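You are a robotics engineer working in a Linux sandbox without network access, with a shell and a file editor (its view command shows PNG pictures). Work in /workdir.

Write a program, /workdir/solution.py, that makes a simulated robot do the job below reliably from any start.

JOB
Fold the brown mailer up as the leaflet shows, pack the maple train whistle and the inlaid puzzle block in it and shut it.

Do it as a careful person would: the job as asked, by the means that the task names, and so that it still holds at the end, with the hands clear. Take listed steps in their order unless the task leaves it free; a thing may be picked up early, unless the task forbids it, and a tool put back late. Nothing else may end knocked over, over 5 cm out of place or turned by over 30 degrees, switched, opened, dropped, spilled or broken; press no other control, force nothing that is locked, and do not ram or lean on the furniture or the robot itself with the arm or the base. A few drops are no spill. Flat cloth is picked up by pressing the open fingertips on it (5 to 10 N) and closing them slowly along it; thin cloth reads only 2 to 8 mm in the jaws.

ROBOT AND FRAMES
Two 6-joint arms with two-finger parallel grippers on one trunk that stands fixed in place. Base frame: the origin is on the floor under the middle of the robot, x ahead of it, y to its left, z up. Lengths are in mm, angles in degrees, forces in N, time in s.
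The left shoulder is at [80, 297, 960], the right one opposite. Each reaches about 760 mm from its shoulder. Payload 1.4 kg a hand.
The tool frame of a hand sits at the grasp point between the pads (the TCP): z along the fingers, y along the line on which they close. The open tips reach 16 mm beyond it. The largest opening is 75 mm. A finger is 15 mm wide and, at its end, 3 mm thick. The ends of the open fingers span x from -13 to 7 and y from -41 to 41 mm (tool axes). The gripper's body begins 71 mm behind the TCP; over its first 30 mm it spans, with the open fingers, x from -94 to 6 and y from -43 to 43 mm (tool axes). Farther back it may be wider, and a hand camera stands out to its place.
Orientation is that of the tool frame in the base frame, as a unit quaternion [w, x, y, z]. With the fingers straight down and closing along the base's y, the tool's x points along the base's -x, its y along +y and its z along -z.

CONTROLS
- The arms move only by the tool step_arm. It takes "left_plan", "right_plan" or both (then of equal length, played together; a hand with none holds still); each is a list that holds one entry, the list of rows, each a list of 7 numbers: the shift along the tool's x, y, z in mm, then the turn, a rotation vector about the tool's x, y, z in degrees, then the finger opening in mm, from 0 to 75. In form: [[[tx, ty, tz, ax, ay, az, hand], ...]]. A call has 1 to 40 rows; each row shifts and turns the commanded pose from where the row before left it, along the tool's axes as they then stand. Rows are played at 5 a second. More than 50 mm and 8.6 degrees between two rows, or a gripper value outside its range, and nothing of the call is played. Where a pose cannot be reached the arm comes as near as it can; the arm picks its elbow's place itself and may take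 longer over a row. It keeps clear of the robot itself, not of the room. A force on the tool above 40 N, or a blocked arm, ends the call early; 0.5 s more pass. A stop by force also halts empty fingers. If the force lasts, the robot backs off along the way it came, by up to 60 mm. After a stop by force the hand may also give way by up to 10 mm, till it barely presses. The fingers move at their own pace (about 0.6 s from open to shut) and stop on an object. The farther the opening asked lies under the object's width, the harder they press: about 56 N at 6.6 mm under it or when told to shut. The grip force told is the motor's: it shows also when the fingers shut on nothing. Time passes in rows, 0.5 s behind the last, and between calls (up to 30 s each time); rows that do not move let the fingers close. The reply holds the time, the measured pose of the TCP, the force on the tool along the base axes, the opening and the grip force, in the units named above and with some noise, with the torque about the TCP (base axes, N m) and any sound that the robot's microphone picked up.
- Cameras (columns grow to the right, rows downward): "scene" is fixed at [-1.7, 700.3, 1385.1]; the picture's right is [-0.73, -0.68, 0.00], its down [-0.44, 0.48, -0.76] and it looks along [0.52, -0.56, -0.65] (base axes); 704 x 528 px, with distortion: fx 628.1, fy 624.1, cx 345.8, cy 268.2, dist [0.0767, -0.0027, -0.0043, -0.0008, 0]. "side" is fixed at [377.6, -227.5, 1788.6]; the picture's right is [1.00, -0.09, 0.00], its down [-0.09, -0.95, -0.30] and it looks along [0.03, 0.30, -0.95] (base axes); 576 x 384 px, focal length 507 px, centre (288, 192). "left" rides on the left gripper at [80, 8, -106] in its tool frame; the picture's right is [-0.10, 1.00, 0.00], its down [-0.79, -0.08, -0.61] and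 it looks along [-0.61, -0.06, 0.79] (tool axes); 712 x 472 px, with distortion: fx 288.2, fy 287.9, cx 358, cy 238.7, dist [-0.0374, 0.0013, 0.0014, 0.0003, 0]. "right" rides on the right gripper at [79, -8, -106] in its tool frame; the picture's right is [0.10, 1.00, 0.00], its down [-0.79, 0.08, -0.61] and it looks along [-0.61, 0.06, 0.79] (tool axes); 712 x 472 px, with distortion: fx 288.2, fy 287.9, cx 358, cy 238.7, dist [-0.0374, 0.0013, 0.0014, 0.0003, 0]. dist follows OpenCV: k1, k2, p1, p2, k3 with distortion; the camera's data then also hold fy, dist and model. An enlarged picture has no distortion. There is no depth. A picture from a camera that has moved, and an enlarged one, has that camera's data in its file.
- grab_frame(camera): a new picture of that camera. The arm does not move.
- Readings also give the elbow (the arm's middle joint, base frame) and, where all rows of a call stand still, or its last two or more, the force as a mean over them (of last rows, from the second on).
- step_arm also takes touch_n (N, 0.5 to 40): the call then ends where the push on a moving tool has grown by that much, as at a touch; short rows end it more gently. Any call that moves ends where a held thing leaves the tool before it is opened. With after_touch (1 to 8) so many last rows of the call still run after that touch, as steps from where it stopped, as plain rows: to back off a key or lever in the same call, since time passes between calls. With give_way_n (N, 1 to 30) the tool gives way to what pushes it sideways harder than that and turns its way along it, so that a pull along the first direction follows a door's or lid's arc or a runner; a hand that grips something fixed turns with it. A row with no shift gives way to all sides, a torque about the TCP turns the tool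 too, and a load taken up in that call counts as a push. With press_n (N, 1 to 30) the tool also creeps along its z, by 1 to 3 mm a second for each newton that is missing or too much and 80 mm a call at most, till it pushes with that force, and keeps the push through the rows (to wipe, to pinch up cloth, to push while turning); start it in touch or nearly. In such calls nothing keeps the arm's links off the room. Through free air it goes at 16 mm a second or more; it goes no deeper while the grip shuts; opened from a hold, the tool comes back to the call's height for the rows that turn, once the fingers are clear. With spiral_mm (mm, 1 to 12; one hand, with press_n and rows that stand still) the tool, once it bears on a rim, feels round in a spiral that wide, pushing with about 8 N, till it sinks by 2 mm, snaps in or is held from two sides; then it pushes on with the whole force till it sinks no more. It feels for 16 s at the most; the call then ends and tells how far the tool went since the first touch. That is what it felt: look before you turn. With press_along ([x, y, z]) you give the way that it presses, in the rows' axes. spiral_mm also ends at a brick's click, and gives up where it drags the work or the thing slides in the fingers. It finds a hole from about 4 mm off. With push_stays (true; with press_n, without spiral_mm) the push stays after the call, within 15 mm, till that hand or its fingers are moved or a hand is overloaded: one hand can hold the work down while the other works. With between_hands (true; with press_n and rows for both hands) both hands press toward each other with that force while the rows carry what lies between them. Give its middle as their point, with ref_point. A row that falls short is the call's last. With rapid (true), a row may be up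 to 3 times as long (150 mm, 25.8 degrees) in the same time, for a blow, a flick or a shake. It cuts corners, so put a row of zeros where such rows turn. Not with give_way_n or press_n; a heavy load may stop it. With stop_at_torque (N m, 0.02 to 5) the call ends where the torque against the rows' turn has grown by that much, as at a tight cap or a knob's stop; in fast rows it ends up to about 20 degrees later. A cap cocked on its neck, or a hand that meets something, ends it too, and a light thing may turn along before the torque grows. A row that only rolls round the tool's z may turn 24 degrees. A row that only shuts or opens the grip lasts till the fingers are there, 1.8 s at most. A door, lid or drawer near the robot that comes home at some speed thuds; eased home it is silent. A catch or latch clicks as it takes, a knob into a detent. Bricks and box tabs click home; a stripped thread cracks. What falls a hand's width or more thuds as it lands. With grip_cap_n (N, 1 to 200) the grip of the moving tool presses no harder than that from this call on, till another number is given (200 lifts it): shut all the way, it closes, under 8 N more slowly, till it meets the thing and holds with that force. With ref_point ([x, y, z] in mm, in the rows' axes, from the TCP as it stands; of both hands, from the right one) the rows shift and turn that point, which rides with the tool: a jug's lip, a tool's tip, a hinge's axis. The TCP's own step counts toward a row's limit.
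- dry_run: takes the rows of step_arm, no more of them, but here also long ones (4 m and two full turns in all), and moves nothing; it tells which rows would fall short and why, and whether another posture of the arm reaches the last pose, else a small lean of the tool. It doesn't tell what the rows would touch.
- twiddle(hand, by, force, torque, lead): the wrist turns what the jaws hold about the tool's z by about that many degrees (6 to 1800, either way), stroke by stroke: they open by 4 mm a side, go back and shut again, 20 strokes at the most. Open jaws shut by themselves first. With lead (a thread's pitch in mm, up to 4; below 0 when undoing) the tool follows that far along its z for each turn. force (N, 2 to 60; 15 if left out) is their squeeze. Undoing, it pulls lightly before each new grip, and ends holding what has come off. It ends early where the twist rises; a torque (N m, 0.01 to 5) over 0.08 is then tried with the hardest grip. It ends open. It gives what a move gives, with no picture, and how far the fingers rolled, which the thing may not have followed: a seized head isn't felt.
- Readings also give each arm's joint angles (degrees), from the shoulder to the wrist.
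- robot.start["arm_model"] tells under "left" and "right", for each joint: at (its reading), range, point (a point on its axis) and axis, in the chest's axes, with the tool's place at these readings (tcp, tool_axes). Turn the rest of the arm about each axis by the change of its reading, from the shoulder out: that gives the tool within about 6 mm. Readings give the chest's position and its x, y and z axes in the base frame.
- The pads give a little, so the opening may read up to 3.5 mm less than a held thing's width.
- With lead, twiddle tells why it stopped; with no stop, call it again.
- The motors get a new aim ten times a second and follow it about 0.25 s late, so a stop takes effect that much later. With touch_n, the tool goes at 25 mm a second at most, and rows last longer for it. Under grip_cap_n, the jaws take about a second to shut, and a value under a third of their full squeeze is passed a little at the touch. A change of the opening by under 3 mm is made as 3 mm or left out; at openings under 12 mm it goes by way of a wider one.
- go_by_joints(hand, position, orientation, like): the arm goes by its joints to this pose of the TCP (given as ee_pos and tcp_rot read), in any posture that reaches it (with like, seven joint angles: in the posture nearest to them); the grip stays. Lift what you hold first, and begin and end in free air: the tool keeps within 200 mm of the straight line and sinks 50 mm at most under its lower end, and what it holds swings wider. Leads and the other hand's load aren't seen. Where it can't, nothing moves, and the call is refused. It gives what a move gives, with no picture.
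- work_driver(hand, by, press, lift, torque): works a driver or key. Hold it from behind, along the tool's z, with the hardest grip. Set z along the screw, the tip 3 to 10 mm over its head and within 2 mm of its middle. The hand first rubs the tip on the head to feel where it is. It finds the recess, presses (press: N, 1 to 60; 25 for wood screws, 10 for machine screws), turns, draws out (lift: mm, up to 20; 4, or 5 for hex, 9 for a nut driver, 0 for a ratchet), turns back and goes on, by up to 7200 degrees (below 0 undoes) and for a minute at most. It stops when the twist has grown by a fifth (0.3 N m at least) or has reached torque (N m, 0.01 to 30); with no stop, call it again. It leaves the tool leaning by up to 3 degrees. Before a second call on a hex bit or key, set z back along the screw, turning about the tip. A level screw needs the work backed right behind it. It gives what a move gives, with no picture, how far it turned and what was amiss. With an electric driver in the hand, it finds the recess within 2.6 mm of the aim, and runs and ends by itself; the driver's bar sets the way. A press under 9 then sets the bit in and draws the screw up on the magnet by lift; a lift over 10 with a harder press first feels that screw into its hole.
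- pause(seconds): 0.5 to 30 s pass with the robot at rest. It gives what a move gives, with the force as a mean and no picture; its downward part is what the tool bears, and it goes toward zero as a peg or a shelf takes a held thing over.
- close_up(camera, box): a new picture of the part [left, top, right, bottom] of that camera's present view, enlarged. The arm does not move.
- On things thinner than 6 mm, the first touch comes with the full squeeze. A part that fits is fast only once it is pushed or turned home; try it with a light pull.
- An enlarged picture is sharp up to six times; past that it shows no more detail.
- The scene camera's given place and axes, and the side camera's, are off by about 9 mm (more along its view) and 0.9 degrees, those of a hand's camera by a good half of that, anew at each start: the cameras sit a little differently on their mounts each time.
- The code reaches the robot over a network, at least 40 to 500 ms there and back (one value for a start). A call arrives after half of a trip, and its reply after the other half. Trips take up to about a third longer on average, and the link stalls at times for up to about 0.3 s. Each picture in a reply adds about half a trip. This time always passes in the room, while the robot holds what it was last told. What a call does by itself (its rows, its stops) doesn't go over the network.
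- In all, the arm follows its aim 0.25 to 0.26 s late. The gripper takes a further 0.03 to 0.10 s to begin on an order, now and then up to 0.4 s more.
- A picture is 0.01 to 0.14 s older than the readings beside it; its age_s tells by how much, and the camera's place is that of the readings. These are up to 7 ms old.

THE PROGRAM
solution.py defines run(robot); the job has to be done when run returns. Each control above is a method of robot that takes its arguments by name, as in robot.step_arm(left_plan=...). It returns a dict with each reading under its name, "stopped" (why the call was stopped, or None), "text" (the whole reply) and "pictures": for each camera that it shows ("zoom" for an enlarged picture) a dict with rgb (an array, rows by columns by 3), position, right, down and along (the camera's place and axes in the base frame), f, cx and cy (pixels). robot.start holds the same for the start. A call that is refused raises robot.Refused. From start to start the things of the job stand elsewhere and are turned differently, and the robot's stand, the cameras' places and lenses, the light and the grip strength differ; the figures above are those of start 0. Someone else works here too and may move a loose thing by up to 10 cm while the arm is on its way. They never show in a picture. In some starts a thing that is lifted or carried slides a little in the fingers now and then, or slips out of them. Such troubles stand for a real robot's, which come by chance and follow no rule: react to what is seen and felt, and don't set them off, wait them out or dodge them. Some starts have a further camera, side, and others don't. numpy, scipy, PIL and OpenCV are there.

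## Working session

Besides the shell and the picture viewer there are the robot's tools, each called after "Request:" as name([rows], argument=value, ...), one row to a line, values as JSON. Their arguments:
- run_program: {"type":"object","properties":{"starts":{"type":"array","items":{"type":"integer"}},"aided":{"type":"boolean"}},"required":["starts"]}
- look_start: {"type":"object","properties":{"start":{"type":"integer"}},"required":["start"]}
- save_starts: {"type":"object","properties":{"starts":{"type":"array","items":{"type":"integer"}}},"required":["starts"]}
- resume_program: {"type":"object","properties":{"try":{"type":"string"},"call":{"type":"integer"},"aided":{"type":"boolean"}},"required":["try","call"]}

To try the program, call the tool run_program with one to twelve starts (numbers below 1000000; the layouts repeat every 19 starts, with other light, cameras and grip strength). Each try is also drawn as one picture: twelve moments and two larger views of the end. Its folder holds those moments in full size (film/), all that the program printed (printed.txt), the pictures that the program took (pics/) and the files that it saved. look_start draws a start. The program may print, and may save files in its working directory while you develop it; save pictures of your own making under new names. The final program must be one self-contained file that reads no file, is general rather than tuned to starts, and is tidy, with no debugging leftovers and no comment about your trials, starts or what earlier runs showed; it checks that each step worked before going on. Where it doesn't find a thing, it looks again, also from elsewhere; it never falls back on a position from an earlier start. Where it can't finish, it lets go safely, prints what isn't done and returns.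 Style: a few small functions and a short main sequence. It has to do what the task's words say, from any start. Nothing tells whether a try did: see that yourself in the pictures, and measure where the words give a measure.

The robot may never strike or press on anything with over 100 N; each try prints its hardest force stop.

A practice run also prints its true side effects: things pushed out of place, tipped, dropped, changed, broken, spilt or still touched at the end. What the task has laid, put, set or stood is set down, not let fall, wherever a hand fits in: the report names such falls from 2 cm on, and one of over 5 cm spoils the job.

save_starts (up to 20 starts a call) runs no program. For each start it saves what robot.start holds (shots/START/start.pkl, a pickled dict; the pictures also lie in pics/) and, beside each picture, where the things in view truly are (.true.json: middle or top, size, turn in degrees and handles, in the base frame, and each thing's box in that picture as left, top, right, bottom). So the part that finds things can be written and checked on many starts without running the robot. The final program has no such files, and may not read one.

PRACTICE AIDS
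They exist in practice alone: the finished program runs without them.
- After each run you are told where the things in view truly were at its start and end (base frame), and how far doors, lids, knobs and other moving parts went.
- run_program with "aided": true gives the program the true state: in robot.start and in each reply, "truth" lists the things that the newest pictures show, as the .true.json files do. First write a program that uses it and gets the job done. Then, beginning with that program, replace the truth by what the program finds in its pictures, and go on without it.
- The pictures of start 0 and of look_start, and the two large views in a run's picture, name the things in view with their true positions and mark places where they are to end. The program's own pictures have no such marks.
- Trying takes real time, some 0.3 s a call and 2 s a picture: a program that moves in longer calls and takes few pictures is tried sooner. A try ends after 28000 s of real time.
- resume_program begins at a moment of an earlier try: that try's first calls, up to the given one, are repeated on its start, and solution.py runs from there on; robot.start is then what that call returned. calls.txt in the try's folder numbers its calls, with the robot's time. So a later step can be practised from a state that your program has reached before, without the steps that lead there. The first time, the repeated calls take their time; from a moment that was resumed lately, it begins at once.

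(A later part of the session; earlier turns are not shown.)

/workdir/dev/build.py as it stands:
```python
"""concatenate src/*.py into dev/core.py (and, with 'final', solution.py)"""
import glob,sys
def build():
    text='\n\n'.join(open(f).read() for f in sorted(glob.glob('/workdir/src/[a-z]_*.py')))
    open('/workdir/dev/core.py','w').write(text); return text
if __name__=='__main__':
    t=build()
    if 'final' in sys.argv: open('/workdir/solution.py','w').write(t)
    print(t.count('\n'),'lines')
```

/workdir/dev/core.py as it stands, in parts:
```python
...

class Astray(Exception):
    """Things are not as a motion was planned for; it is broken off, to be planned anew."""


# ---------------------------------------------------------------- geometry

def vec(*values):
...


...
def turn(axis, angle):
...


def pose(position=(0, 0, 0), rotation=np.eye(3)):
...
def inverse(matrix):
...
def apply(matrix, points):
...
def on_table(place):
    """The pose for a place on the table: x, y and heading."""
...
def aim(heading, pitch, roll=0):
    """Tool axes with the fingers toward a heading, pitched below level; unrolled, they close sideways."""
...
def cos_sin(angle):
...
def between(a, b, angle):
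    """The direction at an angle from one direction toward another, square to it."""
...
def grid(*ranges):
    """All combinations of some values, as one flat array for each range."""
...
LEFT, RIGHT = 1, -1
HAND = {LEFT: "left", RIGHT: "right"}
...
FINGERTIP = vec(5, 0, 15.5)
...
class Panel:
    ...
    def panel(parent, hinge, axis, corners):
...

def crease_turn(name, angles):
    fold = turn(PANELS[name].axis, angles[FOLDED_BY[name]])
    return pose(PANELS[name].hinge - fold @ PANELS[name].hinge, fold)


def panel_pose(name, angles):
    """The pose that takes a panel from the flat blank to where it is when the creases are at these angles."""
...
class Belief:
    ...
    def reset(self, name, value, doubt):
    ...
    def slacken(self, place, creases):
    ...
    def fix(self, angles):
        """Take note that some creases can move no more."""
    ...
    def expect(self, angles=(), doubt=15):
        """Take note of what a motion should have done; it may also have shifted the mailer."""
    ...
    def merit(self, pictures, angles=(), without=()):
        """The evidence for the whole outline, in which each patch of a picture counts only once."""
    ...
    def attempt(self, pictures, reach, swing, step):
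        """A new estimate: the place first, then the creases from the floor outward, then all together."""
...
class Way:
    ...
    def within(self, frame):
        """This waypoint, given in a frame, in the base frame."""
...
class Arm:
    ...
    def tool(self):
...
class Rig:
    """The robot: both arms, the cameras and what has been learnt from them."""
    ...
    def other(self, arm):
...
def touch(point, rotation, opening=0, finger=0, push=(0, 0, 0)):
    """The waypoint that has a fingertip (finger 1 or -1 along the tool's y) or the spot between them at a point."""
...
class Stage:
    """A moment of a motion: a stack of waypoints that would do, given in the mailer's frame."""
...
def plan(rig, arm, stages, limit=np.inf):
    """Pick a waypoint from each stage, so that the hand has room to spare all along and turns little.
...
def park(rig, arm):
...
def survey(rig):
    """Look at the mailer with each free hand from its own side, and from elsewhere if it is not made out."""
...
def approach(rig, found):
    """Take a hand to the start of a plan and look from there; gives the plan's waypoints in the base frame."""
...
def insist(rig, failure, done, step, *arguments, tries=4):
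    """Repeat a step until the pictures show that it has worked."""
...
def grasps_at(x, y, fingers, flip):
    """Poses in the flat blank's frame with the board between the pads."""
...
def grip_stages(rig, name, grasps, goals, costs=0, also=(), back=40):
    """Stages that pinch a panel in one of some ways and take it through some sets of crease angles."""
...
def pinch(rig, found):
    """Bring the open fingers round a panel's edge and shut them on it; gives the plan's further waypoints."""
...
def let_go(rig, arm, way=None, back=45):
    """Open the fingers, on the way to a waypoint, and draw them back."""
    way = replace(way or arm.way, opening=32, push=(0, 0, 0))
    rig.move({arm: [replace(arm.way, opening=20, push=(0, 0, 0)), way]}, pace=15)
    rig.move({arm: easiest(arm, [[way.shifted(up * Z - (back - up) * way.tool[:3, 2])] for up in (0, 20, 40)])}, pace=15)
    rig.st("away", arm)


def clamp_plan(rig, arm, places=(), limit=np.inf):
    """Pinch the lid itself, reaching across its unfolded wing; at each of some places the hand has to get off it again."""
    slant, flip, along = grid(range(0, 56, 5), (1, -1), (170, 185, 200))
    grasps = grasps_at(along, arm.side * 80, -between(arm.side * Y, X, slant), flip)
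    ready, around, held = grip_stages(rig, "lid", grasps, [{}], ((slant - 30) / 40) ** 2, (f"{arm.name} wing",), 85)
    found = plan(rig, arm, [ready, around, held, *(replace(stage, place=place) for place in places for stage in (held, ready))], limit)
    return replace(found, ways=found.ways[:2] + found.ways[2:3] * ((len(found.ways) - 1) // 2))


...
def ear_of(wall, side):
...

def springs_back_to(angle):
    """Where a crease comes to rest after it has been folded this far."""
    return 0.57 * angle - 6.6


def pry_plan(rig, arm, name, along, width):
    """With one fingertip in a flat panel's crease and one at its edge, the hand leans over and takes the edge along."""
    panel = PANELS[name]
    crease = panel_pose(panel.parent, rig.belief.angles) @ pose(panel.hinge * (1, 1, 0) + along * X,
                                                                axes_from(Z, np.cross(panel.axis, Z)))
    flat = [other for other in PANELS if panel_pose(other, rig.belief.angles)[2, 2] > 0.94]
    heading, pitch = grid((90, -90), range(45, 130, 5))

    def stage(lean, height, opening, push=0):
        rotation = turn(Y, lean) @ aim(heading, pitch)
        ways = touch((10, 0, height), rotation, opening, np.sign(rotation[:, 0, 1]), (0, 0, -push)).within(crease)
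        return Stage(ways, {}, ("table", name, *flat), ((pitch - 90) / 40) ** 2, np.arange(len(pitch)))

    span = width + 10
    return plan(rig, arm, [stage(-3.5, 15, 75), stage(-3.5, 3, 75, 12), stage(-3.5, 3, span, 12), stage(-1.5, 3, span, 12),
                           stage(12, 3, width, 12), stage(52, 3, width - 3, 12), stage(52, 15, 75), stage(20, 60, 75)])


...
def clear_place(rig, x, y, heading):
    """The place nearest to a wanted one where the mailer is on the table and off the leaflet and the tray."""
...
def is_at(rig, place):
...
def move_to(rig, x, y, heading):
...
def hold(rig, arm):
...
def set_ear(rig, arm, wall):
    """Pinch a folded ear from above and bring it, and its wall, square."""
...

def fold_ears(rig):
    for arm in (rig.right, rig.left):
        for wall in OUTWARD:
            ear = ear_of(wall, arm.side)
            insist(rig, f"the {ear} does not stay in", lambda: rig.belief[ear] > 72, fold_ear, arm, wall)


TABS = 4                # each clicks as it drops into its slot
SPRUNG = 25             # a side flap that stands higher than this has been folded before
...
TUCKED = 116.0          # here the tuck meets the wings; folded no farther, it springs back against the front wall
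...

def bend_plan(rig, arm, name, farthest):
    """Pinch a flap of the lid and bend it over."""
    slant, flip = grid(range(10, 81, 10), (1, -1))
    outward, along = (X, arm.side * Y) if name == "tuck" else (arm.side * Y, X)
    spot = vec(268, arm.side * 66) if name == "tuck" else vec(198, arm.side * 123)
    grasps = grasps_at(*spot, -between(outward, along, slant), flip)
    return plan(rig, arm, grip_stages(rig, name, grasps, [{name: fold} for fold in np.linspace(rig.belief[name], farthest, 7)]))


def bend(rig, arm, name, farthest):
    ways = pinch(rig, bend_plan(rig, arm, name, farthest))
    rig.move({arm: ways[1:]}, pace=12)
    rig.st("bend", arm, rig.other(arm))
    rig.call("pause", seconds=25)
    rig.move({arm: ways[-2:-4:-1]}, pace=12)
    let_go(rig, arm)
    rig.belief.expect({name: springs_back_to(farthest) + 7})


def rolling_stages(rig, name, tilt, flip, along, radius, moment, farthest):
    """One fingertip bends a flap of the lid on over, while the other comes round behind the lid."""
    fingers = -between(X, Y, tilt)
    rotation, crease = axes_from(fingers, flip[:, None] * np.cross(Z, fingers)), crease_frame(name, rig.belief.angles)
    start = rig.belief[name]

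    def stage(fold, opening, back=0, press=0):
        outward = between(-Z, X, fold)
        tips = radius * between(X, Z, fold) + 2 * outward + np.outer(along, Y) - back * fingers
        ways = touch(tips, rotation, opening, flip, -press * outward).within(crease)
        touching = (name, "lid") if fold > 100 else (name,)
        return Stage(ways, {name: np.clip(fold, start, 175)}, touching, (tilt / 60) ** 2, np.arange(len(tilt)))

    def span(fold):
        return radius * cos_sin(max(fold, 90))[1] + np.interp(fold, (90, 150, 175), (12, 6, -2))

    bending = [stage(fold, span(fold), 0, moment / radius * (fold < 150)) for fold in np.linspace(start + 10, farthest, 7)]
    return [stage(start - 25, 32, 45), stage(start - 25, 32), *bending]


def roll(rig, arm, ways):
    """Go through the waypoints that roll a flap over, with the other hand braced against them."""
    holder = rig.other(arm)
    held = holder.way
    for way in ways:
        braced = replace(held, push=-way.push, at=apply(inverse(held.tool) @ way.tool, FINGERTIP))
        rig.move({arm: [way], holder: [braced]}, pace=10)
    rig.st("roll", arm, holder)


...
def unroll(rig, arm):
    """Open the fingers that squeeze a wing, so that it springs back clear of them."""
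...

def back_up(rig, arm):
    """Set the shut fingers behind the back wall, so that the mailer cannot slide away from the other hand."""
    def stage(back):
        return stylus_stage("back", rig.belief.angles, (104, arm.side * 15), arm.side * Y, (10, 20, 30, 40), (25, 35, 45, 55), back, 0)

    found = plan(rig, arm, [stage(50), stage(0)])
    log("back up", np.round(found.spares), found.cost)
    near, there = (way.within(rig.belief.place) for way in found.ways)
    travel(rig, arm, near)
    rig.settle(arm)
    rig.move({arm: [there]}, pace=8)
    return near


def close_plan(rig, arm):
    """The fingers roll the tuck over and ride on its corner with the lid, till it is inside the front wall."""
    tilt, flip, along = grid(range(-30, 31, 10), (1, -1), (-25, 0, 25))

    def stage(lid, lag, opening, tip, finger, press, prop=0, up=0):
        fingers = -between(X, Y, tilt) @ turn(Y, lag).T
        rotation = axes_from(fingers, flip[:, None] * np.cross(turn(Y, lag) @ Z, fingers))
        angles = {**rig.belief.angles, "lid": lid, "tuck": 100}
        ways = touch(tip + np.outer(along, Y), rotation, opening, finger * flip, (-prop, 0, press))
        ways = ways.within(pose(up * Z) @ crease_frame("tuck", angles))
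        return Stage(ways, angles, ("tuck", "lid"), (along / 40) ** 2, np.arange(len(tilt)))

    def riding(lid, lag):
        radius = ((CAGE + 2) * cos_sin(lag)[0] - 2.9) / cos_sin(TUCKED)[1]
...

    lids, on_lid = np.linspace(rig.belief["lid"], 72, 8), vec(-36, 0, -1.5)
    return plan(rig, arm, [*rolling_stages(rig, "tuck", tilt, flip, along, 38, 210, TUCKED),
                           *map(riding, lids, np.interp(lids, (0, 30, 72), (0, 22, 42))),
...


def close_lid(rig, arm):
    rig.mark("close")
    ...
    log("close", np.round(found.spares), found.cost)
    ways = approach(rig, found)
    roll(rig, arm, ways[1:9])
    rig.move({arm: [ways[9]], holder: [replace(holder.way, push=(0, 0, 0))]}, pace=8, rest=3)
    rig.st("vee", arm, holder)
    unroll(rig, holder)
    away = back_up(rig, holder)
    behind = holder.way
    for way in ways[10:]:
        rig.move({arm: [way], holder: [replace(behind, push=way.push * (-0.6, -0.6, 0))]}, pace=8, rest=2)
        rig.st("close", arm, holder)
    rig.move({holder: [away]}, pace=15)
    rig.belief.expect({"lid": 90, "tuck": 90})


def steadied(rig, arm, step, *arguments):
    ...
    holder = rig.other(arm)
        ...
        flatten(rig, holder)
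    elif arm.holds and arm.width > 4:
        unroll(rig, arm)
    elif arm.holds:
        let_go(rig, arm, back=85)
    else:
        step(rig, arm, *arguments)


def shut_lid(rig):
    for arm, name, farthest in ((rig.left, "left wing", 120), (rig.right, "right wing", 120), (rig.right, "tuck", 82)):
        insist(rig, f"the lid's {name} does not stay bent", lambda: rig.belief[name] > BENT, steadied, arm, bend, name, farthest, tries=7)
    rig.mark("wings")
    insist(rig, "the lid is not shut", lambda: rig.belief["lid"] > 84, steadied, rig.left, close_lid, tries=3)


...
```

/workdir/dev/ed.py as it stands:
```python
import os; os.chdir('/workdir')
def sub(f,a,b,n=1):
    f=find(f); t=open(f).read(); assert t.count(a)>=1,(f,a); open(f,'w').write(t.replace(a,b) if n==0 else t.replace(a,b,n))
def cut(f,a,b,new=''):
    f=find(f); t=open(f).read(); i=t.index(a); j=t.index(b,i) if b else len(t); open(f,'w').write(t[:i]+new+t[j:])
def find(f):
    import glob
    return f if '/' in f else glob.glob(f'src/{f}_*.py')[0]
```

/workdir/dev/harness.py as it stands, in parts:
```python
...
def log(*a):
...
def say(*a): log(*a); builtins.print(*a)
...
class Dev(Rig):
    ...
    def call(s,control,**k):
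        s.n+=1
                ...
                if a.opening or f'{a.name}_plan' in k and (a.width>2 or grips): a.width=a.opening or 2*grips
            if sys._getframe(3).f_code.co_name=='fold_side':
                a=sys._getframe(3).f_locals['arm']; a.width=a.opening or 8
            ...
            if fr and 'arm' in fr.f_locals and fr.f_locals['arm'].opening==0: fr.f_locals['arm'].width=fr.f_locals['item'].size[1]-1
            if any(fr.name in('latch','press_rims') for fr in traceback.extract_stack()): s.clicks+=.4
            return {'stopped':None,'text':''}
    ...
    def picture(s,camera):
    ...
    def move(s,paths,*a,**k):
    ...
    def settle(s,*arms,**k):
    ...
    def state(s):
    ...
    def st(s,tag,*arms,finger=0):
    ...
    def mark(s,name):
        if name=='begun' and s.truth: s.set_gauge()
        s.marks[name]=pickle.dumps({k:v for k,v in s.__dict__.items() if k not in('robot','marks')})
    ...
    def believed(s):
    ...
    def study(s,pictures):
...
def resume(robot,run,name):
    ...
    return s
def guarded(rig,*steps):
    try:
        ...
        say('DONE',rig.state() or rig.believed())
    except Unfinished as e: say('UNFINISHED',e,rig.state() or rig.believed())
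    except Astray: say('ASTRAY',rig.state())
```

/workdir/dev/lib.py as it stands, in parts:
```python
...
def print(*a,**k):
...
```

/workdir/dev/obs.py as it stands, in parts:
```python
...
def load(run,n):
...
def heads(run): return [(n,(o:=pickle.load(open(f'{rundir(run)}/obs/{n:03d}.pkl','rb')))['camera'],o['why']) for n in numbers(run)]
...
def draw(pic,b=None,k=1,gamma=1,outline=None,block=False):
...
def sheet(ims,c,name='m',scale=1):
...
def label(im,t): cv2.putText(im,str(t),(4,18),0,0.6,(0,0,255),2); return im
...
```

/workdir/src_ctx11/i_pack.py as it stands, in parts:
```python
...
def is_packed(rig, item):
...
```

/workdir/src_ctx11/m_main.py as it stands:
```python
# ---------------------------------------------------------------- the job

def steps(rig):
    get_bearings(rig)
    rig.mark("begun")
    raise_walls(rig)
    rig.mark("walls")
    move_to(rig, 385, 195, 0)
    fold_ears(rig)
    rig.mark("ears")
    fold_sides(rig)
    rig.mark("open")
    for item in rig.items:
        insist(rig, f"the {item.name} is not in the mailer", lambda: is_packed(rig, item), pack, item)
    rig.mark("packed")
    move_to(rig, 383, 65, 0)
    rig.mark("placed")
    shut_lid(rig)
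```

View /workdir/my/m.png

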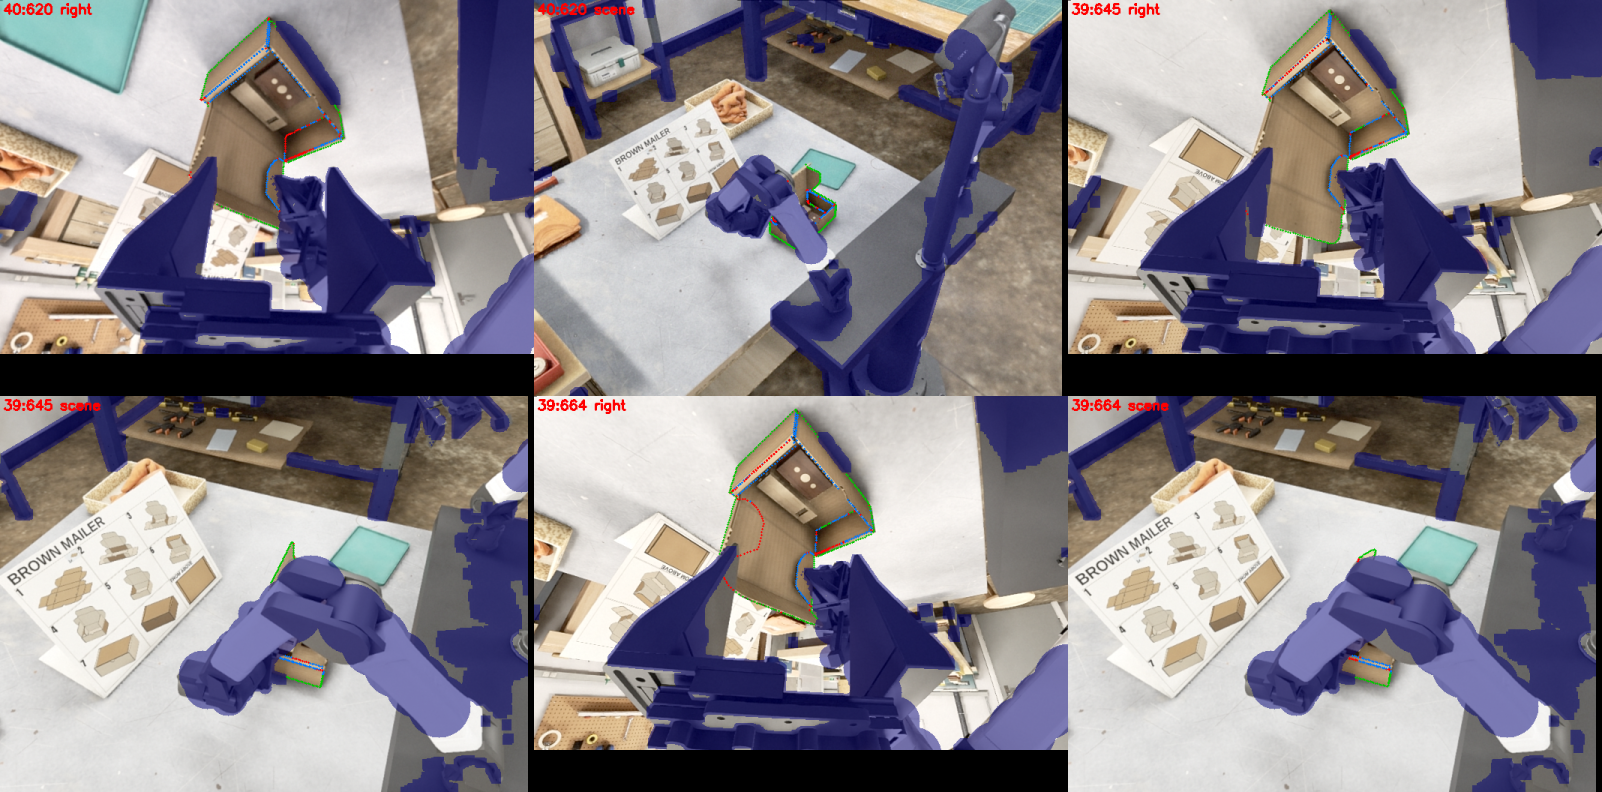

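```bash
cd /workdir/dev; cat > /tmp/e.py <<'E'
from ed import *
sub('a','''class Astray(Exception):''','''class Astray(Unfinished):''')
sub('f','''    way = replace(way or arm.way, opening=32, push=(0, 0, 0))
    rig.move({arm: [replace(arm.way, opening=20, push=(0, 0, 0)), way]}, pace=15)
''','''    way = replace(way or arm.way, opening=min(arm.width + 30, 75), push=(0, 0, 0))
    rig.move({arm: [replace(arm.way, opening=min(arm.width + 18, 75), push=(0, 0, 0)), way]}, pace=15)
''')
sub('f','''def clamp_plan(''','''def bend_plan(rig, arm, name, farthest):
    slant, flip = grid(range(10, 81, 10), (1, -1))
    outward, along = (X, arm.side * Y) if name == "tuck" else (arm.side * Y, X)
    spot = vec(268, arm.side * 66) if name == "tuck" else vec(198, arm.side * 123)
    grasps = grasps_at(*spot, -between(outward, along, slant), flip)
    return plan(rig, arm, grip_stages(rig, name, grasps, [{name: fold} for fold in np.linspace(rig.belief[name], farthest, 7)]))


def bend(rig, arm, name, farthest):
    """Pinch a flap of the lid, bend it over and give the crease time to set."""
    ways = pinch(rig, bend_plan(rig, arm, name, farthest))
    rig.move({arm: ways[1:]}, pace=12)
    rig.st("bend", arm, rig.other(arm))
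    rig.call("pause", seconds=25)
    rig.move({arm: ways[-2:-4:-1]}, pace=12)
    let_go(rig, arm)
    rig.belief.expect({name: springs_back_to(farthest) + 7})


def clamp_plan(''')
cut('j','def bend_plan(','def rolling_stages(')
cut('g','def springs_back_to(','def pry_plan(')
sub('c','''def crease_turn(''','''def springs_back_to(angle):
    """Where a crease comes to rest after it has been folded this far."""
    return 0.57 * angle - 6.6


def crease_turn(''')
cut('h','TABS = 4',None,'''SPRUNG, STANDING = 25, 80          # a side flap that is higher than this has been lifted before, or is rolled down


def flap_of(side):
    return [f"{HAND[side]} {part}" for part in ("outer", "inner", "rim")]


def side_plan(rig, arm):
    """The shut fingers lift a side flap and bend it over; opening, they then roll it down round the ears and squeeze it.

    A flap that is bent over already is taken between the open fingers at once."""
    side, (pitch, along) = arm.side, grid(range(45, 91, 5), range(-35, 11, 5))
    outer, inner = (rig.belief[name] for name in flap_of(side)[:2])

    def stage(y, z, lean, opening, folds, press=0):
        tips = np.column_stack([along, 0 * along + side * y, 0 * along + z])
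        ways = touch(tips, turn(X, -side * lean) @ aim(0, pitch), opening, -side, (0, 0, -press))
        touching = ("table", "floor", *flap_of(side), ear_of("front", side), ear_of("back", side))
        return Stage(ways, dict(zip(flap_of(side), folds)), touching, (along / 40) ** 2 + ((pitch - 90) / 80) ** 2)

    def lifting(rise, radius, lean, opening=0):
        tip = vec(98, 0) + radius * vec(*cos_sin(rise)) - (opening + 2) * (opening > 0) * vec(*cos_sin(-lean))
        return stage(*tip, lean, opening, (max(rise, outer), inner))

    def rolling(dip, squeeze=0):
        y, z = vec(92, 63) - np.interp(dip, (-10, 66), (42, 59)) * vec(*cos_sin(dip))
        lean = np.interp(dip, (0, 60), (25, 0))
        return stage(y, z, lean, (102 - squeeze - y) / cos_sin(lean)[0], (90, 45 + dip / 2), 2 * (dip > -20))

    if outer > STANDING:
        stages = [stage(74, z, 0, 38, (90, 90)) for z in (85, 16)]
    elif outer > SPRUNG and inner > 35:
        rises = outer - 12, outer - 12, *np.linspace(outer - 10, 95, 7)
        stages = [*map(lifting, rises, (110, 75, *[48] * 7), (50, 50, *np.linspace(50, 27, 7)), [62] * 9),
                  *(rolling(dip, 6) for dip in (-10, 15, 35, 52, 66))]
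    else:
        low = max(outer - 20, 6.5)
        stages = [*map(lifting, (low + 4, low - 1, low, *np.linspace(low + 18, 85, 4)), (160, 140, 110, *[104] * 4),
                       (50, 50, 50, 50, 43, 35, 28)), *map(rolling, (-60, -35, -10, 15, 35, 52, 66))]
    return plan(rig, arm, [*stages, stage(94, 16, 0, 0, (90, 90))])


def slide(rig, holder, target):
    """Take the mailer to a place with the hand that holds its front wall."""
    held = holder.way.within(inverse(rig.belief.place))
    stops = np.linspace(rig.belief["place"], target, 5)[1:]
    rig.move({holder: [replace(held.within(on_table(stop)), push=(0, 0, -1)) for stop in stops]}, pace=6)
    rig.move({holder: [held.within(on_table(target))]}, rest=3)
    rig.belief.reset("place", target, (8, 8, 4))
    survey(rig)


def make_way(rig, arm):
    """Have the other hand hold the mailer in a good place, with the lid's wing and the back ear out of a side flap's way."""
    side, wing = arm.side, f"{arm.name} wing"
    hold(rig, rig.other(arm))
    target = clear_place(rig, *{LEFT: (385, 195, 0), RIGHT: (365, 170, 20)}[side])
    if not is_at(rig, target):
        slide(rig, rig.other(arm), target)
    insist(rig, f"the lid's {wing} is in the way",
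           lambda: apply(panel_pose(wing, rig.belief.angles), (170, side * 137, 0))[0] > 56, bend, arm, wing, -25)
    if rig.belief[f"{arm.name} outer"] <= SPRUNG and (rig.belief["back"] < 83 or abs(rig.belief[ear_of("back", side)] - 90) > 5):
        set_ear(rig, arm, "back")


def roll_side(rig, arm, ways):
    """Roll a side flap up and over; if it lies flat, the other hand tips the mailer for the fingers to get under it."""
    side, holder = arm.side, rig.other(arm)
    held, pivot = holder.way, rig.belief.place @ pose((0, -side * (100 if rig.belief[f"{holder.name} outer"] > 60 else 150), 0))
    if rig.belief[f"{arm.name} outer"] <= SPRUNG:
        tipped = held.within(pivot @ pose(rotation=turn(X, side * 9.5)) @ inverse(pivot))
        rig.move({holder: [replace(tipped, push=(0, 0, 0))]}, pace=4)
    rig.move({arm: ways[1:3]}, pace=10)
    rig.st("under", arm)
    rig.move({arm: [ways[3]], holder: [held]}, pace=6)
    rig.move({arm: ways[4:]}, pace=10)
    rig.st("over", arm)


def latch(rig, arm, shut, clicks):
    """Squeeze a rolled-down wall and bear on it ever more off-centre, which drives the inner wall's tabs into their slots."""
    along = apply(shut.tool, FINGERTIP)[0]

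    def way(opening, lean=0, press=0, lever=0):
        tip, rotation = vec(along, arm.side * 94.5, 20), turn(X, arm.side * lean) @ shut.tool[:3, :3]
        return replace(touch(tip, rotation, opening, 0, (0, 0, -press)).within(rig.belief.place),
                       at=FINGERTIP - lever * arm.side * Y @ rotation)

    rig.move({arm: [way(18)]}, pace=4, rest=2)
    rig.settle(arm, within=3)
    rig.move({arm: [way(0)]}, rest=4)
    rig.st("regrip", arm)
    if rig.other(arm).holds:
        let_go(rig, rig.other(arm))
        park(rig, rig.other(arm))
    for lean, press, lever in ((0, 8, 0), (1, 12, 40), (2, 15, 70), (4, 17, 95), (6, 19, 115), (8, 20, 130), (10, 20, 145)):
        if rig.clicks >= clicks or not rig.move({arm: [way(0, lean, press, lever)]}, 1, 3, again=0):
            break
        rig.st(f"lean {lean}", arm)
    rig.move({arm: [way(0, 0, 6, 50), way(0)]}, pace=2)


def fold_side(rig, arm, clicks):
    standing = rig.belief[f"{arm.name} outer"] > STANDING
    if not standing:
        make_way(rig, arm)
    found = side_plan(rig, arm)
    log("side", np.round(found.spares), found.cost)
    ways = approach(rig, found)
    if not standing:
        roll_side(rig, arm, ways[:10])
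    rig.move({arm: ways[1 if standing else 10:]}, pace=6, rest=4)
    rig.st("shut", arm, rig.other(arm))
    rig.mark(f"squeezed {arm.name}")
    rig.belief.expect({**dict.fromkeys(flap_of(arm.side)[:2], 90), "front": 88, "back": 88}, 7)
    if 5 < arm.width < 16:
        latch(rig, arm, found.ways[-1], clicks)
    let_go(rig, arm, back=80)


def fold_sides(rig):
    for arm in (rig.left, rig.right):
        clicks = rig.clicks + 2                  # each of a wall's two tabs clicks as it drops into its slot
        insist(rig, f"the {arm.name} side wall has not clicked home", lambda: rig.clicks >= clicks, fold_side, arm, clicks, tries=6)
        rig.belief.fix({f"{arm.name} {part}": 90 for part in ("outer", "inner", "front ear", "back ear")})
        rig.mark(f"side {arm.name}")
    rig.belief.fix({"front": 90, "back": 90})
''')
cut('j','''    def stage(fold, opening, back=0, press=0):''','def roll(','''    def stage(fold, back=0, press=0):
        outward = between(-Z, X, fold)
        tips = radius * between(X, Z, fold) + 2 * outward + np.outer(along, Y) - back * fingers
        opening = radius * cos_sin(max(fold, 90))[1] + np.interp(fold, (90, 150, 175), (18, 6, -2))
        ways = touch(tips, rotation, opening, flip, -press * outward).within(crease)
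        touching = (name, "lid") if fold > 100 else (name,)
        return Stage(ways, {name: np.clip(fold, start, 175)}, touching, (tilt / 60) ** 2, np.arange(len(tilt)))

    folds = np.linspace(start, farthest, 8)
    presses = moment / radius * np.minimum(0.25 + 0.4 * np.arange(8), 1) * (folds < 150)
    return [stage(start - 25, 35), stage(start - 25), *map(stage, folds, 0 * folds, presses)]


''')
sub('j','"tuck", tilt, flip, along, 38, 210, TUCKED','"tuck", tilt, flip, along, 34, 200, TUCKED')
cut('j','''    ways = approach(rig, found)
    roll(rig, arm, ways[1:9])''','''    away = back_up''','''    ways = approach(rig, found)
    roll(rig, arm, ways[1:10])
    rig.move({arm: [ways[10]], holder: [replace(holder.way, push=(0, 0, 0))]}, pace=8, rest=3)
    rig.st("vee", arm, holder)
    rig.belief.expect({"tuck": TUCKED}, 25)
    rig.study([rig.picture(arm.name), rig.picture(holder.name)])
    if rig.belief["tuck"] < 95:
        let_go(rig, arm, back=70)
        raise Astray
    unroll(rig, holder)
''')
sub('j','''    for way in ways[10:]:
''','''    for way in ways[11:]:
''')
sub('j','''def back_up(''','''def release(rig, arm):
    """Let go of the mailer, whether the fingers squeeze a wing onto the lid or pinch a single panel."""
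    if arm.width > 4:
        unroll(rig, arm)
    else:
        let_go(rig, arm, back=85)


def back_up(''')
sub('j','''    elif arm.holds and arm.width > 4:
        unroll(rig, arm)
    elif arm.holds:
        let_go(rig, arm, back=85)
''','''    elif arm.holds:
        release(rig, arm)
''')
sub('j','''def shut_lid(rig):
''','''def bend_flaps(rig):
    move_to(rig, 383, 65, 0)
    rig.mark("placed")
''')
sub('j','''    rig.mark("wings")
    insist(rig, "the lid is not shut", lambda: rig.belief["lid"] > 84, steadied, rig.left, close_lid, tries=3)''','''

def shut_lid(rig):
    insist(rig, "the lid is not shut", lambda: rig.belief["lid"] > 84, steadied, rig.left, close_lid, tries=6)''')
sub('h','''def fold_ears(rig):
''','''def fold_ears(rig):
    move_to(rig, 385, 195, 0)
''')
open('src/i_pack.py','a').write('''

def pack_items(rig):
    move_to(rig, 380, 65, -30)
    rig.mark("turned")
    for item in rig.items:
        insist(rig, f"the {item.name} is not in the mailer", lambda: is_packed(rig, item), pack, item)
''')
open('src/m_main.py','w').write('''# ---------------------------------------------------------------- the job

STEPS = {"find the blank": get_bearings, "raise the back and front walls": raise_walls, "fold the ears in": fold_ears,
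         "roll the side walls over": fold_sides, "pack the whistle and the block": pack_items,
         "bend the lid's wings and tuck": bend_flaps, "shut the lid": shut_lid}


def clear_hands(rig):
    for arm in rig.arms.values():
        if arm.holds:
            release(rig, arm)
    for arm in rig.arms.values():
        with suppress(Unfinished):
            park(rig, arm)


def run(robot):
    rig, to_do = Rig(robot), list(STEPS)
    try:
        while to_do:
            STEPS[to_do[0]](rig)
            rig.mark(STEPS[to_do[0]].__name__)
            to_do.pop(0)
        print("The mailer is folded, packed and shut.")
    except Unfinished as failure:
        print(f"Stopped, because {failure}. Not done: {', '.join(to_do)}.")
    clear_hands(rig)
''')
sub('a','''    """Things are not as a motion was planned for; it is broken off, to be planned anew."""
''','''    """Things are not as a motion was planned for; it is broken off, to be planned anew."""

    def __str__(self):
        return "things are not where they were seen"
''')
sub('dev/harness.py','''        if name=='begun' and s.truth''','''        if name=='get_bearings' and s.truth''')
sub('dev/harness.py','''def guarded(''','''def steps(rig,first='get_bearings',last='shut_lid'):
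    names=[f.__name__ for f in STEPS.values()]
    for n in names[names.index(first):names.index(last)+1]: getattr(core,n)(rig); rig.mark(n)
def guarded(''')
sub('dev/harness.py','''    except Unfinished as e: say('UNFINISHED',e,rig.state() or rig.believed())
    except Astray: say('ASTRAY',rig.state())
''','''    except Unfinished as e: say('UNFINISHED',e,rig.state() or rig.believed()); clear_hands(rig)
''')
sub('dev/harness.py',"""in('latch','press_rims') for fr in traceback.extract_stack()): s.clicks+=.4""","""in('latch',) for fr in traceback.extract_stack()): s.clicks+=.2""")
sub('dev/harness.py',"""            if sys._getframe(3).f_code.co_name=='fold_side':""","""            if sys._getframe(3).f_code.co_name in('fold_side','latch'):""")
E
python3 - < /tmp/e.py; python3 build.py; cat > ../solution.py <<'E'
import sys; sys.path.insert(0,'/workdir/dev')
from plan import *
def go(rig):
    arm=rig.right; rig.belief.expect({'right outer':90,'right inner':90},7)
    shut=arm.way.within(inverse(rig.belief.place))
    latch(rig,arm,shut,rig.clicks+2); let_go(rig,arm,back=80); survey(rig)
def run(robot):
    guarded(resume(robot,'064_start51','squeezed right'),go)
E
(python3 t27.py 8 13 >/dev/null 2>/tmp/err; tail -3 /tmp/err; grep -hE '^side|UNFIN|!!|^close|^flatten' /tmp/dry/8/log.txt /tmp/dry/13/log.txt | cut -c1-180)
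```

```text
1948 lines
!! reach 84 (-3, 0, 'left', [-29.0, 67.0, 62.0, 90.0, 55.0, 27.0])
side [10. 17. 18. 18. 27. 34. 24. 14. 11. 14. 13. 15. 15. 12. 15.] 2.520130924517949
side [ 4.  1.  5. 37. 45. 28. 18. 11. 14. 12. 11. 10. 10. 10. 10.] 3.9317287219935113
flatten [ 2. 12. 16. 16. 13. 23. 24. 21. 19. 18.] 3.068996518511416
flatten [11. 12. 12. 12. 12. 12.  7.  4.  1. -1.] 2.910541354085247
close [ 4. 12. 12. 12. 12. 12. 12. 12. 12. 12.  4.  8. 10.  7.  9.  8.  8.  5.  8.  9.  9.  9.] 3.7468046770020673
!! reach 91 (-3, 9, 'left', [-20.0, 67.0, 64.0, 90.0, 69.0, 93.0])
!! reach 93 (-3, 0, 'left', [-20.0, 67.0, 64.0, 90.0, 69.0, 93.0])
!! reach 95 (-3, 0, 'left', [-24.0, 66.0, 62.0, 90.0, 56.0, 27.0])
side [11. 11. 19. 19. 26. 29. 17.  9. 11. 14. 13. 15. 15. 12. 15.] 2.3680702919010077
side [ 3.  1.  3. 34. 41. 28. 18. 11. 14. 12. 11. 10. 10. 10. 10.] 4.522351247064824
flatten [ 9. 20. 22. 16. 13. 23. 22. 21. 19. 18.] 2.5693552848035757
flatten [ 7. 11. 12. 12. 12. 12.  7.  4.  1. -1.] 2.973219493589287
close [ 5. 13. 17. 19. 20. 19. 16. 14. 25. 20. 23. 20. 20. 21. 23. 25. 21.  7. 15. 15.  9. 46.] 4.140247338825579
```

Request:
resume_program(try="064_start51", call=414, aided=true)

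```text
start 51: the program ran to its end; ended at 1672 s after 26 calls; force stops 3, the hardest at 40 N; side effects: none; picture: runs/066_start51/film.png
truly, at the start (base frame, mm): brown mailer middle [299.0, 222.0, 741.0], turned -95.0 degrees; maple train whistle middle [495.0, -179.0, 752.0], turned 46.0 degrees; brown mailer inside top [303.0, 221.0, 743.0], turned -95.0 degrees; inlaid puzzle block middle [436.0, -115.0, 752.0], turned 39.0 degrees; brown mailer back wall middle [387.0, 213.0, 741.0], turned to -0.0 degrees (shut 90.0, open 0.0); brown mailer right back ear middle [374.0, 93.0, 741.0], turned to 0.0 degrees (shut 90.0, open 0.0); brown mailer right outer wall middle [287.0, 94.0, 741.0], turned to -0.0 degrees (shut 90.0, open 0.0); brown mailer lid middle [473.0, 205.0, 741.0], turned to -0.0 degrees (shut 90.0, open 0.0); brown mailer front wall middle [211.0, 230.0, 741.0], turned to -0.0 degrees (shut 90.0, open 0.0); brown mailer left back ear middle [397.0, 334.0, 741.0], turned to 0.0 degrees (shut 90.0, open 0.0); brown mailer right wall top middle [283.0, 61.0, 741.0], turned to 0.0 degrees (shut 90.0, open 0.0); brown mailer left outer wall middle [311.0, 349.0, 741.0], turned to -0.0 degrees (shut 90.0, open 0.0); brown mailer right lid wing middle [464.0, 97.0, 741.0], turned to 0.0 degrees (shut 90.0, open 0.0); brown mailer right front ear middle [200.0, 109.0, 741.0], turned to -0.0 degrees (shut 90.0, open 0.0); brown mailer left lid wing middle [485.0, 313.0, 741.0], turned to 0.0 degrees (shut 90.0, open 0.0); brown mailer right inner wall middle [280.0, 29.0, 741.0], turned to 0.0 degrees (shut 90.0, open 0.0)
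truly, at the end (base frame, mm): brown mailer middle [371.0, 210.0, 741.0], turned -69.0 degrees; maple train whistle middle [495.0, -179.0, 752.0], turned 46.0 degrees; brown mailer inside top [375.0, 211.0, 743.0], turned -69.0 degrees; inlaid puzzle block middle [436.0, -115.0, 752.0], turned 39.0 degrees; brown mailer left lid wing middle [390.0, 333.0, 859.0], turned to -0.7 degrees (shut 90.0, open 0.0); brown mailer left wall top middle [338.0, 299.0, 801.0], turned to 77.7 degrees (shut 90.0, open 0.0); brown mailer left front ear middle [306.0, 287.0, 770.0], turned to 89.5 degrees (shut 90.0, open 0.0); brown mailer left outer wall middle [336.0, 302.0, 771.0], turned to 89.7 degrees (shut 90.0, open 0.0); brown mailer left inner wall middle [339.0, 296.0, 773.0], turned to 101.4 degrees (shut 90.0, open 0.0); brown mailer tuck flap middle [430.0, 232.0, 941.0], turned to -0.0 degrees (shut 90.0, open 0.0); brown mailer left back ear middle [369.0, 311.0, 770.0], turned to 89.5 degrees (shut 90.0, open 0.0); brown mailer lid middle [428.0, 231.0, 858.0], turned to -0.0 degrees (shut 90.0, open 0.0); brown mailer front wall middle [315.0, 189.0, 771.0], turned to 89.0 degrees (shut 90.0, open 0.0); brown mailer back wall middle [427.0, 231.0, 771.0], turned to 88.9 degrees (shut 90.0, open 0.0); brown mailer right wall top middle [404.0, 121.0, 801.0], turned to 80.0 degrees (shut 90.0, open 0.0); brown mailer right lid wing middle [467.0, 130.0, 859.0], turned to -0.9 degrees (shut 90.0, open 0.0)
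truly, parts that move: brown mailer back wall turns from 90 (shut) to 0 (open) degrees: -0 at the start, -0.5 to 147.4 on the way, 88.9 at the end; brown mailer right back ear turns from 90 (shut) to 0 (open) degrees: 0 at the start, -27.6 to 154.1 on the way, 89.5 at the end; brown mailer right outer wall turns from 90 (shut) to 0 (open) degrees: -0 at the start, -0.4 to 90.5 on the way, 89.6 at the end; brown mailer lid turns from 90 (shut) to 0 (open) degrees: -0 at the start, -0.9 to 1.5 on the way, -0 at the end; brown mailer front wall turns from 90 (shut) to 0 (open) degrees: -0 at the start, -0.4 to 137.2 on the way, 89 at the end; brown mailer left back ear turns from 90 (shut) to 0 (open) degrees: 0 at the start, -30.8 to 143.2 on the way, 89.5 at the end; brown mailer right wall top turns from 90 (shut) to 0 (open) degrees: 0 at the start, 0 to 82.4 on the way, 80 at the end; brown mailer left outer wall turns from 90 (shut) to 0 (open) degrees: -0 at the start, -0 to 90.5 on the way, 89.7 at the end
DONE LO=90 LT=78 LI=101 Lf=90 Lb=90 | [371. 210.  21.] z741 t0
```

```bash
cd /workdir/runs/066_start51; sed -E 's/LO=90 LT=[0-9]+ LI=[0-9]+ Lf=90 Lb=90 //' log.txt | cut -c1-170; grep "latch.* r goal" trace.txt | cut -c1-250 | sed -E 's/real \[[^]]*\]//' | tail -6
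```

```text
[420] regrip r[ -9.7 -97.1  22. ] F[1 1 1] w8/58 RO=90 RT=72 RI=108 Rf=90 Rb=90 | [371. 210.  20.] z742 t0
[422] away l[-59.9  67.2  69.3] F[ 1  0 -2] w33/0 RO=90 RT=72 RI=108 Rf=90 Rb=90 | [371. 210.  20.] z742 t0
[424] lean 0 r[-11.9 -96.2  19.3] F[0 1 9] w8/59 RO=90 RT=72 RI=108 Rf=90 Rb=90 | [371. 210.  20.] z741 t0
[425] lean 1 r[-15.1 -96.3  17.3] F[-1  0 15] w8/59 RO=90 RT=73 RI=107 Rf=90 Rb=90 | [371. 210.  20.] z741 t0
[426] lean 2 r[-16.5 -95.7  16. ] F[-1 -1 18] w9/59 RO=90 RT=74 RI=106 Rf=90 Rb=90 | [371. 210.  20.] z741 t0
[427] lean 4 r[-17.7 -95.9  15.5] F[-3 -2 20] w9/59 RO=90 RT=76 RI=104 Rf=90 Rb=90 | [371. 210.  20.] z741 t0
[428] lean 6 r[-19.4 -97.1  13.3] F[ 0  0 21] w10/59 | [371. 210.  20.] z741 t0
   >> 429 heard: click, click
[429] lean 8 r[-19.8 -97.8  13. ] F[ 0 -1 22] w12/59 | [371. 210.  21.] z741 t0
[432] away r[ -49.9 -100.6   82.9] F[2 2 0] w38/0 | [371. 210.  21.] z741 t0
[440] t=1671 seen 0.67 F=90 B=87 LO=89 RO=90 RI=83 Rf=90 Rb=93 | [365. 201.  20.] ?RI=83/90
DONE | [371. 210.  21.] z741 t0
425 ['go', 'latch'] r goal [ 55.3  56.9  66.3  32.2 105.4  32.7] cmd [ 0.3  5.9  3.1  6.6  1.7 -1.1] got [ 0.1 -0.1  0.7  0.3 -0.3 -0.1]  F [-1. -1. 15.] T [0.43, 0.33, -0.04] w8
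426 ['go', 'latch'] r goal [ 55.6  57.5  65.   33.4 106.3  32.7] cmd [ 0.4  7.3  3.9  9.   3.2 -2.3] got [ 0.2 -0.   0.7  0.4 -0.3 -0.1]  F [-1. -1. 18.] T [0.78, 0.54, -0.15] w9
427 ['go', 'latch'] r goal [ 56.2  58.9  62.3  35.9 108.   32.8] cmd [ 0.4  8.3  4.6 10.9  4.6 -3.5] got [ 0.1  0.3  0.2  1.2 -0.5  0.6]  F [-2. -3. 20.] T [1.73, 0.51, -0.1] w9
428 ['go', 'latch'] r goal [ 56.8  60.3  59.5  38.4 109.8  32.8] cmd [ 0.4  9.3  5.2 12.7  5.8 -4.6] got [ 0.   0.2  0.8  1.  -0.9  0.7]  F [ 0. -0. 21.] T [2.11, 0.93, 0.05] w10
429 ['go', 'latch'] r goal [ 57.4  61.9  56.5  41.1 111.5  32.9] cmd [ 0.4  9.9  5.6 13.7  6.6 -5.3] got [-0.   0.1  1.   0.9 -1.   0.4]  F [ 0. -1. 22.] T [2.34, 1.11, -0.03] w12
430 ['go', 'latch'] r goal [ 55.   56.3  67.5  31.  104.5  32.7] cmd [0.  0.  0.6 1.  0.6 0.1] got [-0.  -0.4  0.8 -0.5  0.8 -0. ]  F [1. 1. 1.] T [0.06, 0.08, -0.05] w8
```

```bash
cd /workdir/dev; cat > /tmp/e.py <<'E'
from ed import *
sub('h','vec(along, arm.side * 94.5, 20)','vec(along, arm.side * 94.5, 25)')
sub('h','''    for lean, press, lever in ((0, 8, 0), (1, 12, 40), (2, 15, 70), (4, 17, 95), (6, 19, 115), (8, 20, 130), (10, 20, 145)):
''','''    for lean, press, lever in zip(range(0, 13, 2), (9, 14, 17, 19, 20, 20, 20), (20, 65, 95, 115, 130, 145, 155)):
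''')
E
python3 - < /tmp/e.py; python3 build.py; cat > ../solution.py <<'E'
import sys; sys.path.insert(0,'/workdir/dev')
from plan import *
def go(rig):
    close_lid(rig,rig.left); survey(rig)
def run(robot):
    guarded(resume(robot,'064_start44','close'),go)
E
```

```text
1948 lines
```

Request:
resume_program(try="064_start44", call=700, aided=true)

```text
start 44: the program ran to its end; ended at 2347 s after 50 calls; force stops 0; side effects: none; picture: runs/067_start44/film.png
truly, at the start (base frame, mm): brown mailer middle [397.0, 57.0, 741.0], turned -103.0 degrees; maple train whistle middle [540.0, -360.0, 752.0], turned -71.0 degrees; brown mailer inside top [401.0, 56.0, 743.0], turned -103.0 degrees; inlaid puzzle block middle [623.0, -336.0, 752.0], turned -78.0 degrees; brown mailer front wall middle [311.0, 76.0, 741.0], turned to 0.0 degrees (shut 90.0, open 0.0); brown mailer left front ear middle [340.0, 194.0, 741.0], turned to -0.0 degrees (shut 90.0, open 0.0); brown mailer right front ear middle [285.0, -42.0, 741.0], turned to -0.0 degrees (shut 90.0, open 0.0); brown mailer left outer wall middle [426.0, 181.0, 741.0], turned to -0.0 degrees (shut 90.0, open 0.0); brown mailer right outer wall middle [369.0, -68.0, 741.0], turned to -0.0 degrees (shut 90.0, open 0.0); brown mailer left wall top middle [434.0, 213.0, 741.0], turned to 0.0 degrees (shut 90.0, open 0.0); brown mailer back wall middle [484.0, 37.0, 741.0], turned to -0.0 degrees (shut 90.0, open 0.0); brown mailer right wall top middle [361.0, -100.0, 741.0], turned to 0.0 degrees (shut 90.0, open 0.0); brown mailer left inner wall middle [441.0, 245.0, 741.0], turned to 0.0 degrees (shut 90.0, open 0.0); brown mailer left back ear middle [510.0, 155.0, 741.0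], turned to 0.0 degrees (shut 90.0, open 0.0); brown mailer right back ear middle [455.0, -81.0, 741.0], turned to 0.0 degrees (shut 90.0, open 0.0); brown mailer right inner wall middle [354.0, -132.0, 741.0], turned to 0.0 degrees (shut 90.0, open 0.0)
truly, at the end (base frame, mm): brown mailer middle [385.0, 78.0, 741.0], turned -90.0 degrees; inlaid puzzle block middle [369.0, 51.0, 751.0], turned -89.0 degrees; brown mailer left wall top middle [384.0, 174.0, 801.0], turned to 79.3 degrees (shut 90.0, open 0.0); brown mailer left front ear middle [351.0, 173.0, 770.0], turned to 89.5 degrees (shut 90.0, open 0.0); brown mailer left outer wall middle [384.0, 177.0, 771.0], turned to 89.6 degrees (shut 90.0, open 0.0); brown mailer left inner wall middle [384.0, 170.0, 773.0], turned to 99.9 degrees (shut 90.0, open 0.0); brown mailer left lid wing middle [385.0, 160.0, 777.0], turned to 103.2 degrees (shut 90.0, open 0.0); brown mailer front wall middle [326.0, 78.0, 771.0], turned to 89.2 degrees (shut 90.0, open 0.0); brown mailer tuck flap middle [329.0, 78.0, 770.0], turned to 88.4 degrees (shut 90.0, open 0.0); brown mailer lid middle [385.0, 78.0, 798.0], turned to 91.1 degrees (shut 90.0, open 0.0)
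truly, parts that move: brown mailer front wall turns from 90 (shut) to 0 (open) degrees: 0 at the start, 0 to 90.9 on the way, 89.2 at the end; brown mailer left front ear turns from 90 (shut) to 0 (open) degrees: -0 at the start, -0 to 89.5 on the way, 89.5 at the end; brown mailer right front ear turns from 90 (shut) to 0 (open) degrees: -0 at the start, -0 to 89.5 on the way, 89.5 at the end; brown mailer left outer wall turns from 90 (shut) to 0 (open) degrees: -0 at the start, -0 to 89.6 on the way, 89.6 at the end; brown mailer right outer wall turns from 90 (shut) to 0 (open) degrees: -0 at the start, -0 to 89.6 on the way, 89.6 at the end; brown mailer left wall top turns from 90 (shut) to 0 (open) degrees: 0 at the start, 0 to 79.3 on the way, 79.3 at the end; brown mailer back wall turns from 90 (shut) to 0 (open) degrees: -0 at the start, -0 to 91.3 on the way, 91.2 at the end; brown mailer right wall top turns from 90 (shut) to 0 (open) degrees: 0 at the start, 0 to 79.5 on the way, 79.5 at the end
DONE lid=91 tuck=88 LW=103 RW=103 | [385.  78.   0.] z741 t0
```

```bash
cd /workdir/runs/067_start44; cut -c1-190 log.txt; cd ../../dev; RUN=067 B=1 python3 - <<'E'
from obs import *
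R='067_start44'; ns=[n for n,c,w in heads(R) if w=='close_lid']; os_=[load(R,n) for n in ns]; pics=[o['pic'] for o in os_]
for prior in (116,45):
    b=deepcopy(os_[-1]['belief']); b['tuck']=prior; b.slacken((3,3,1),2); g,f,s=b.attempt(pics,20,8,4); print(prior,g['tuck'],g['lid'],g['place'],f,s)
a=np.arange(30,131,10); print(dict(zip(a.tolist(),g.merit(pics,{'tuck':a}).round().tolist())))
sheet([label(draw(p,g,1.2,.7,block=False),p.camera) for p in pics],2,'m',1)
E
```

```text
MARK close 700 t=2240 lid=-3 tuck=45 LW=104 RW=172 | [398.  68.   2.] z742 t0 06:08
close [-1.  9. 14. 16. 18. 20. 16. 14. 24. 26. 28. 28. 27. 28. 28. 25. 22.  7. 15. 15.  9. 52.] 5.3084684310330505
[702] glance 75/112 [ 0.  -0.6  0.4] 
[716] roll l[ 56.9   5.6 161.7] F[1 0 4] w43/0 r[ 65.4 -56.7 125.2] F[-1  0 -5] w6/56 tuck=114 LW=104 RW=172 | [405.  71.   1.] z742 t0
[717] vee l[ 47.2   5.1 158.8] F[4 0 3] w40/2 r[ 64.6 -57.9 122.4] F[-2 -1  0] w6/56 tuck=115 LW=104 RW=172 | [404.  71.   1.] z742 t0
[719] t=2265 seen 0.63 tuck=118 LW=104 RW=172 | [393.  72.   0.] !! off [-5.9  4.6 -0.6] 
[723] unrolled r[  46.  -135.   132.8] F[-1  0  0] w75/0 lid=8 tuck=106 LW=103 RW=104 | [405.  72.   2.] z741 t0
back up [7. 2.] 0.7627589933323431
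[730] close l[ 14.4  -0.4 149.3] F[ 2 -1  5] w40/2 r[ 65.4 -20.6  37.1] F[ 0 -1  0] w0/42 lid=18 tuck=105 LW=103 RW=103 | [404.  73.   2.] z741 t0
[731] close l[  2.   -0.1 139.6] F[ 2 -1  5] w38/2 r[ 64.5 -19.   37.4] F[2 0 0] w0/43 lid=28 tuck=106 LW=103 RW=103 | [404.  73.   2.] z741 t0
[732] close l[ -7.5   0.2 128.8] F[ 1 -1  5] w38/3 r[ 64.3 -18.2  35. ] F[ 1 -1  0] w0/42 lid=38 tuck=105 LW=103 RW=103 | [404.  73.   2.] z741 t0
[733] close l[-17.6   0.5 115.3] F[ 0 -1  5] w38/2 r[ 64.  -17.7  34.9] F[3 0 0] w0/43 lid=48 tuck=103 LW=103 RW=103 | [404.  73.   2.] z741 t0
[734] close l[-25.    0.4 101.5] F[-2 -2  4] w38/2 r[ 63.7 -17.9  33.1] F[ 6  1 -1] w0/43 lid=58 tuck=101 LW=103 RW=103 | [404.  73.   2.] z741 t0
[735] close l[-27.6  -0.2  95.1] F[-4  1  9] w38/2 r[ 63.6 -17.9  33.8] F[3 0 0] w0/42 lid=62 tuck=101 LW=103 RW=103 | [404.  73.   2.] z741 t0
[736] close l[-28.2  -1.9  74.2] F[-4  0  5] w38/2 r[ 64.2 -17.5  33.4] F[ 6  1 -1] w0/42 lid=76 tuck=105 LW=103 RW=103 | [405.  72.   2.] z741 t0
[737] close l[-44.8  -4.4  78.6] F[-1  1  1] w49/0 r[ 61.9 -19.2  31.5] F[-1  0  0] w0/42 lid=76 tuck=100 LW=103 RW=103 | [396.  71.   0.] z741 t0
[738] close l[-46.7  -4.   72.5] F[-2  1  2] w49/0 r[ 61.9 -19.2  31.5] F[-1  0  0] w0/43 lid=83 tuck=96 LW=103 RW=103 | [396.  71.   0.] z741 t0
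[739] close l[-52.   -2.2  59.1] F[ 0  1 15] w48/0 r[ 60.2 -19.3  30.1] F[ 2  0 -1] w0/43 lid=91 tuck=88 LW=103 RW=103 | [393.  73.   0.] z741 t0
[740] close l[-48.1  -5.2 122.9] F[ 1  0 -1] w49/0 r[ 60.1 -19.3  30.1] F[2 0 0] w0/43 lid=91 tuck=88 LW=103 RW=103 | [385.  78.   0.] z741 t0
[750] t=2347 seen 0.65 lid=92 tuck=91 LW=104 RW=103 | [379.  77.  -0.] 
DONE lid=91 tuck=88 LW=103 RW=103 | [385.  78.   0.] z741 t0
116 118.32985794722559 -2.1875572959504175 [393.3  72.1   0.1] 177.34744939022994 280.8165392005961
45 118.29645071995044 -2.1800707745802694 [393.3  72.1   0.1] 178.23343048884863 280.570200099326
{30: 27.0, 40: 29.0, 50: 32.0, 60: 34.0, 70: 27.0, 80: 24.0, 90: 22.0, 100: 27.0, 110: 50.0, 120: 74.0, 130: 45.0}
```

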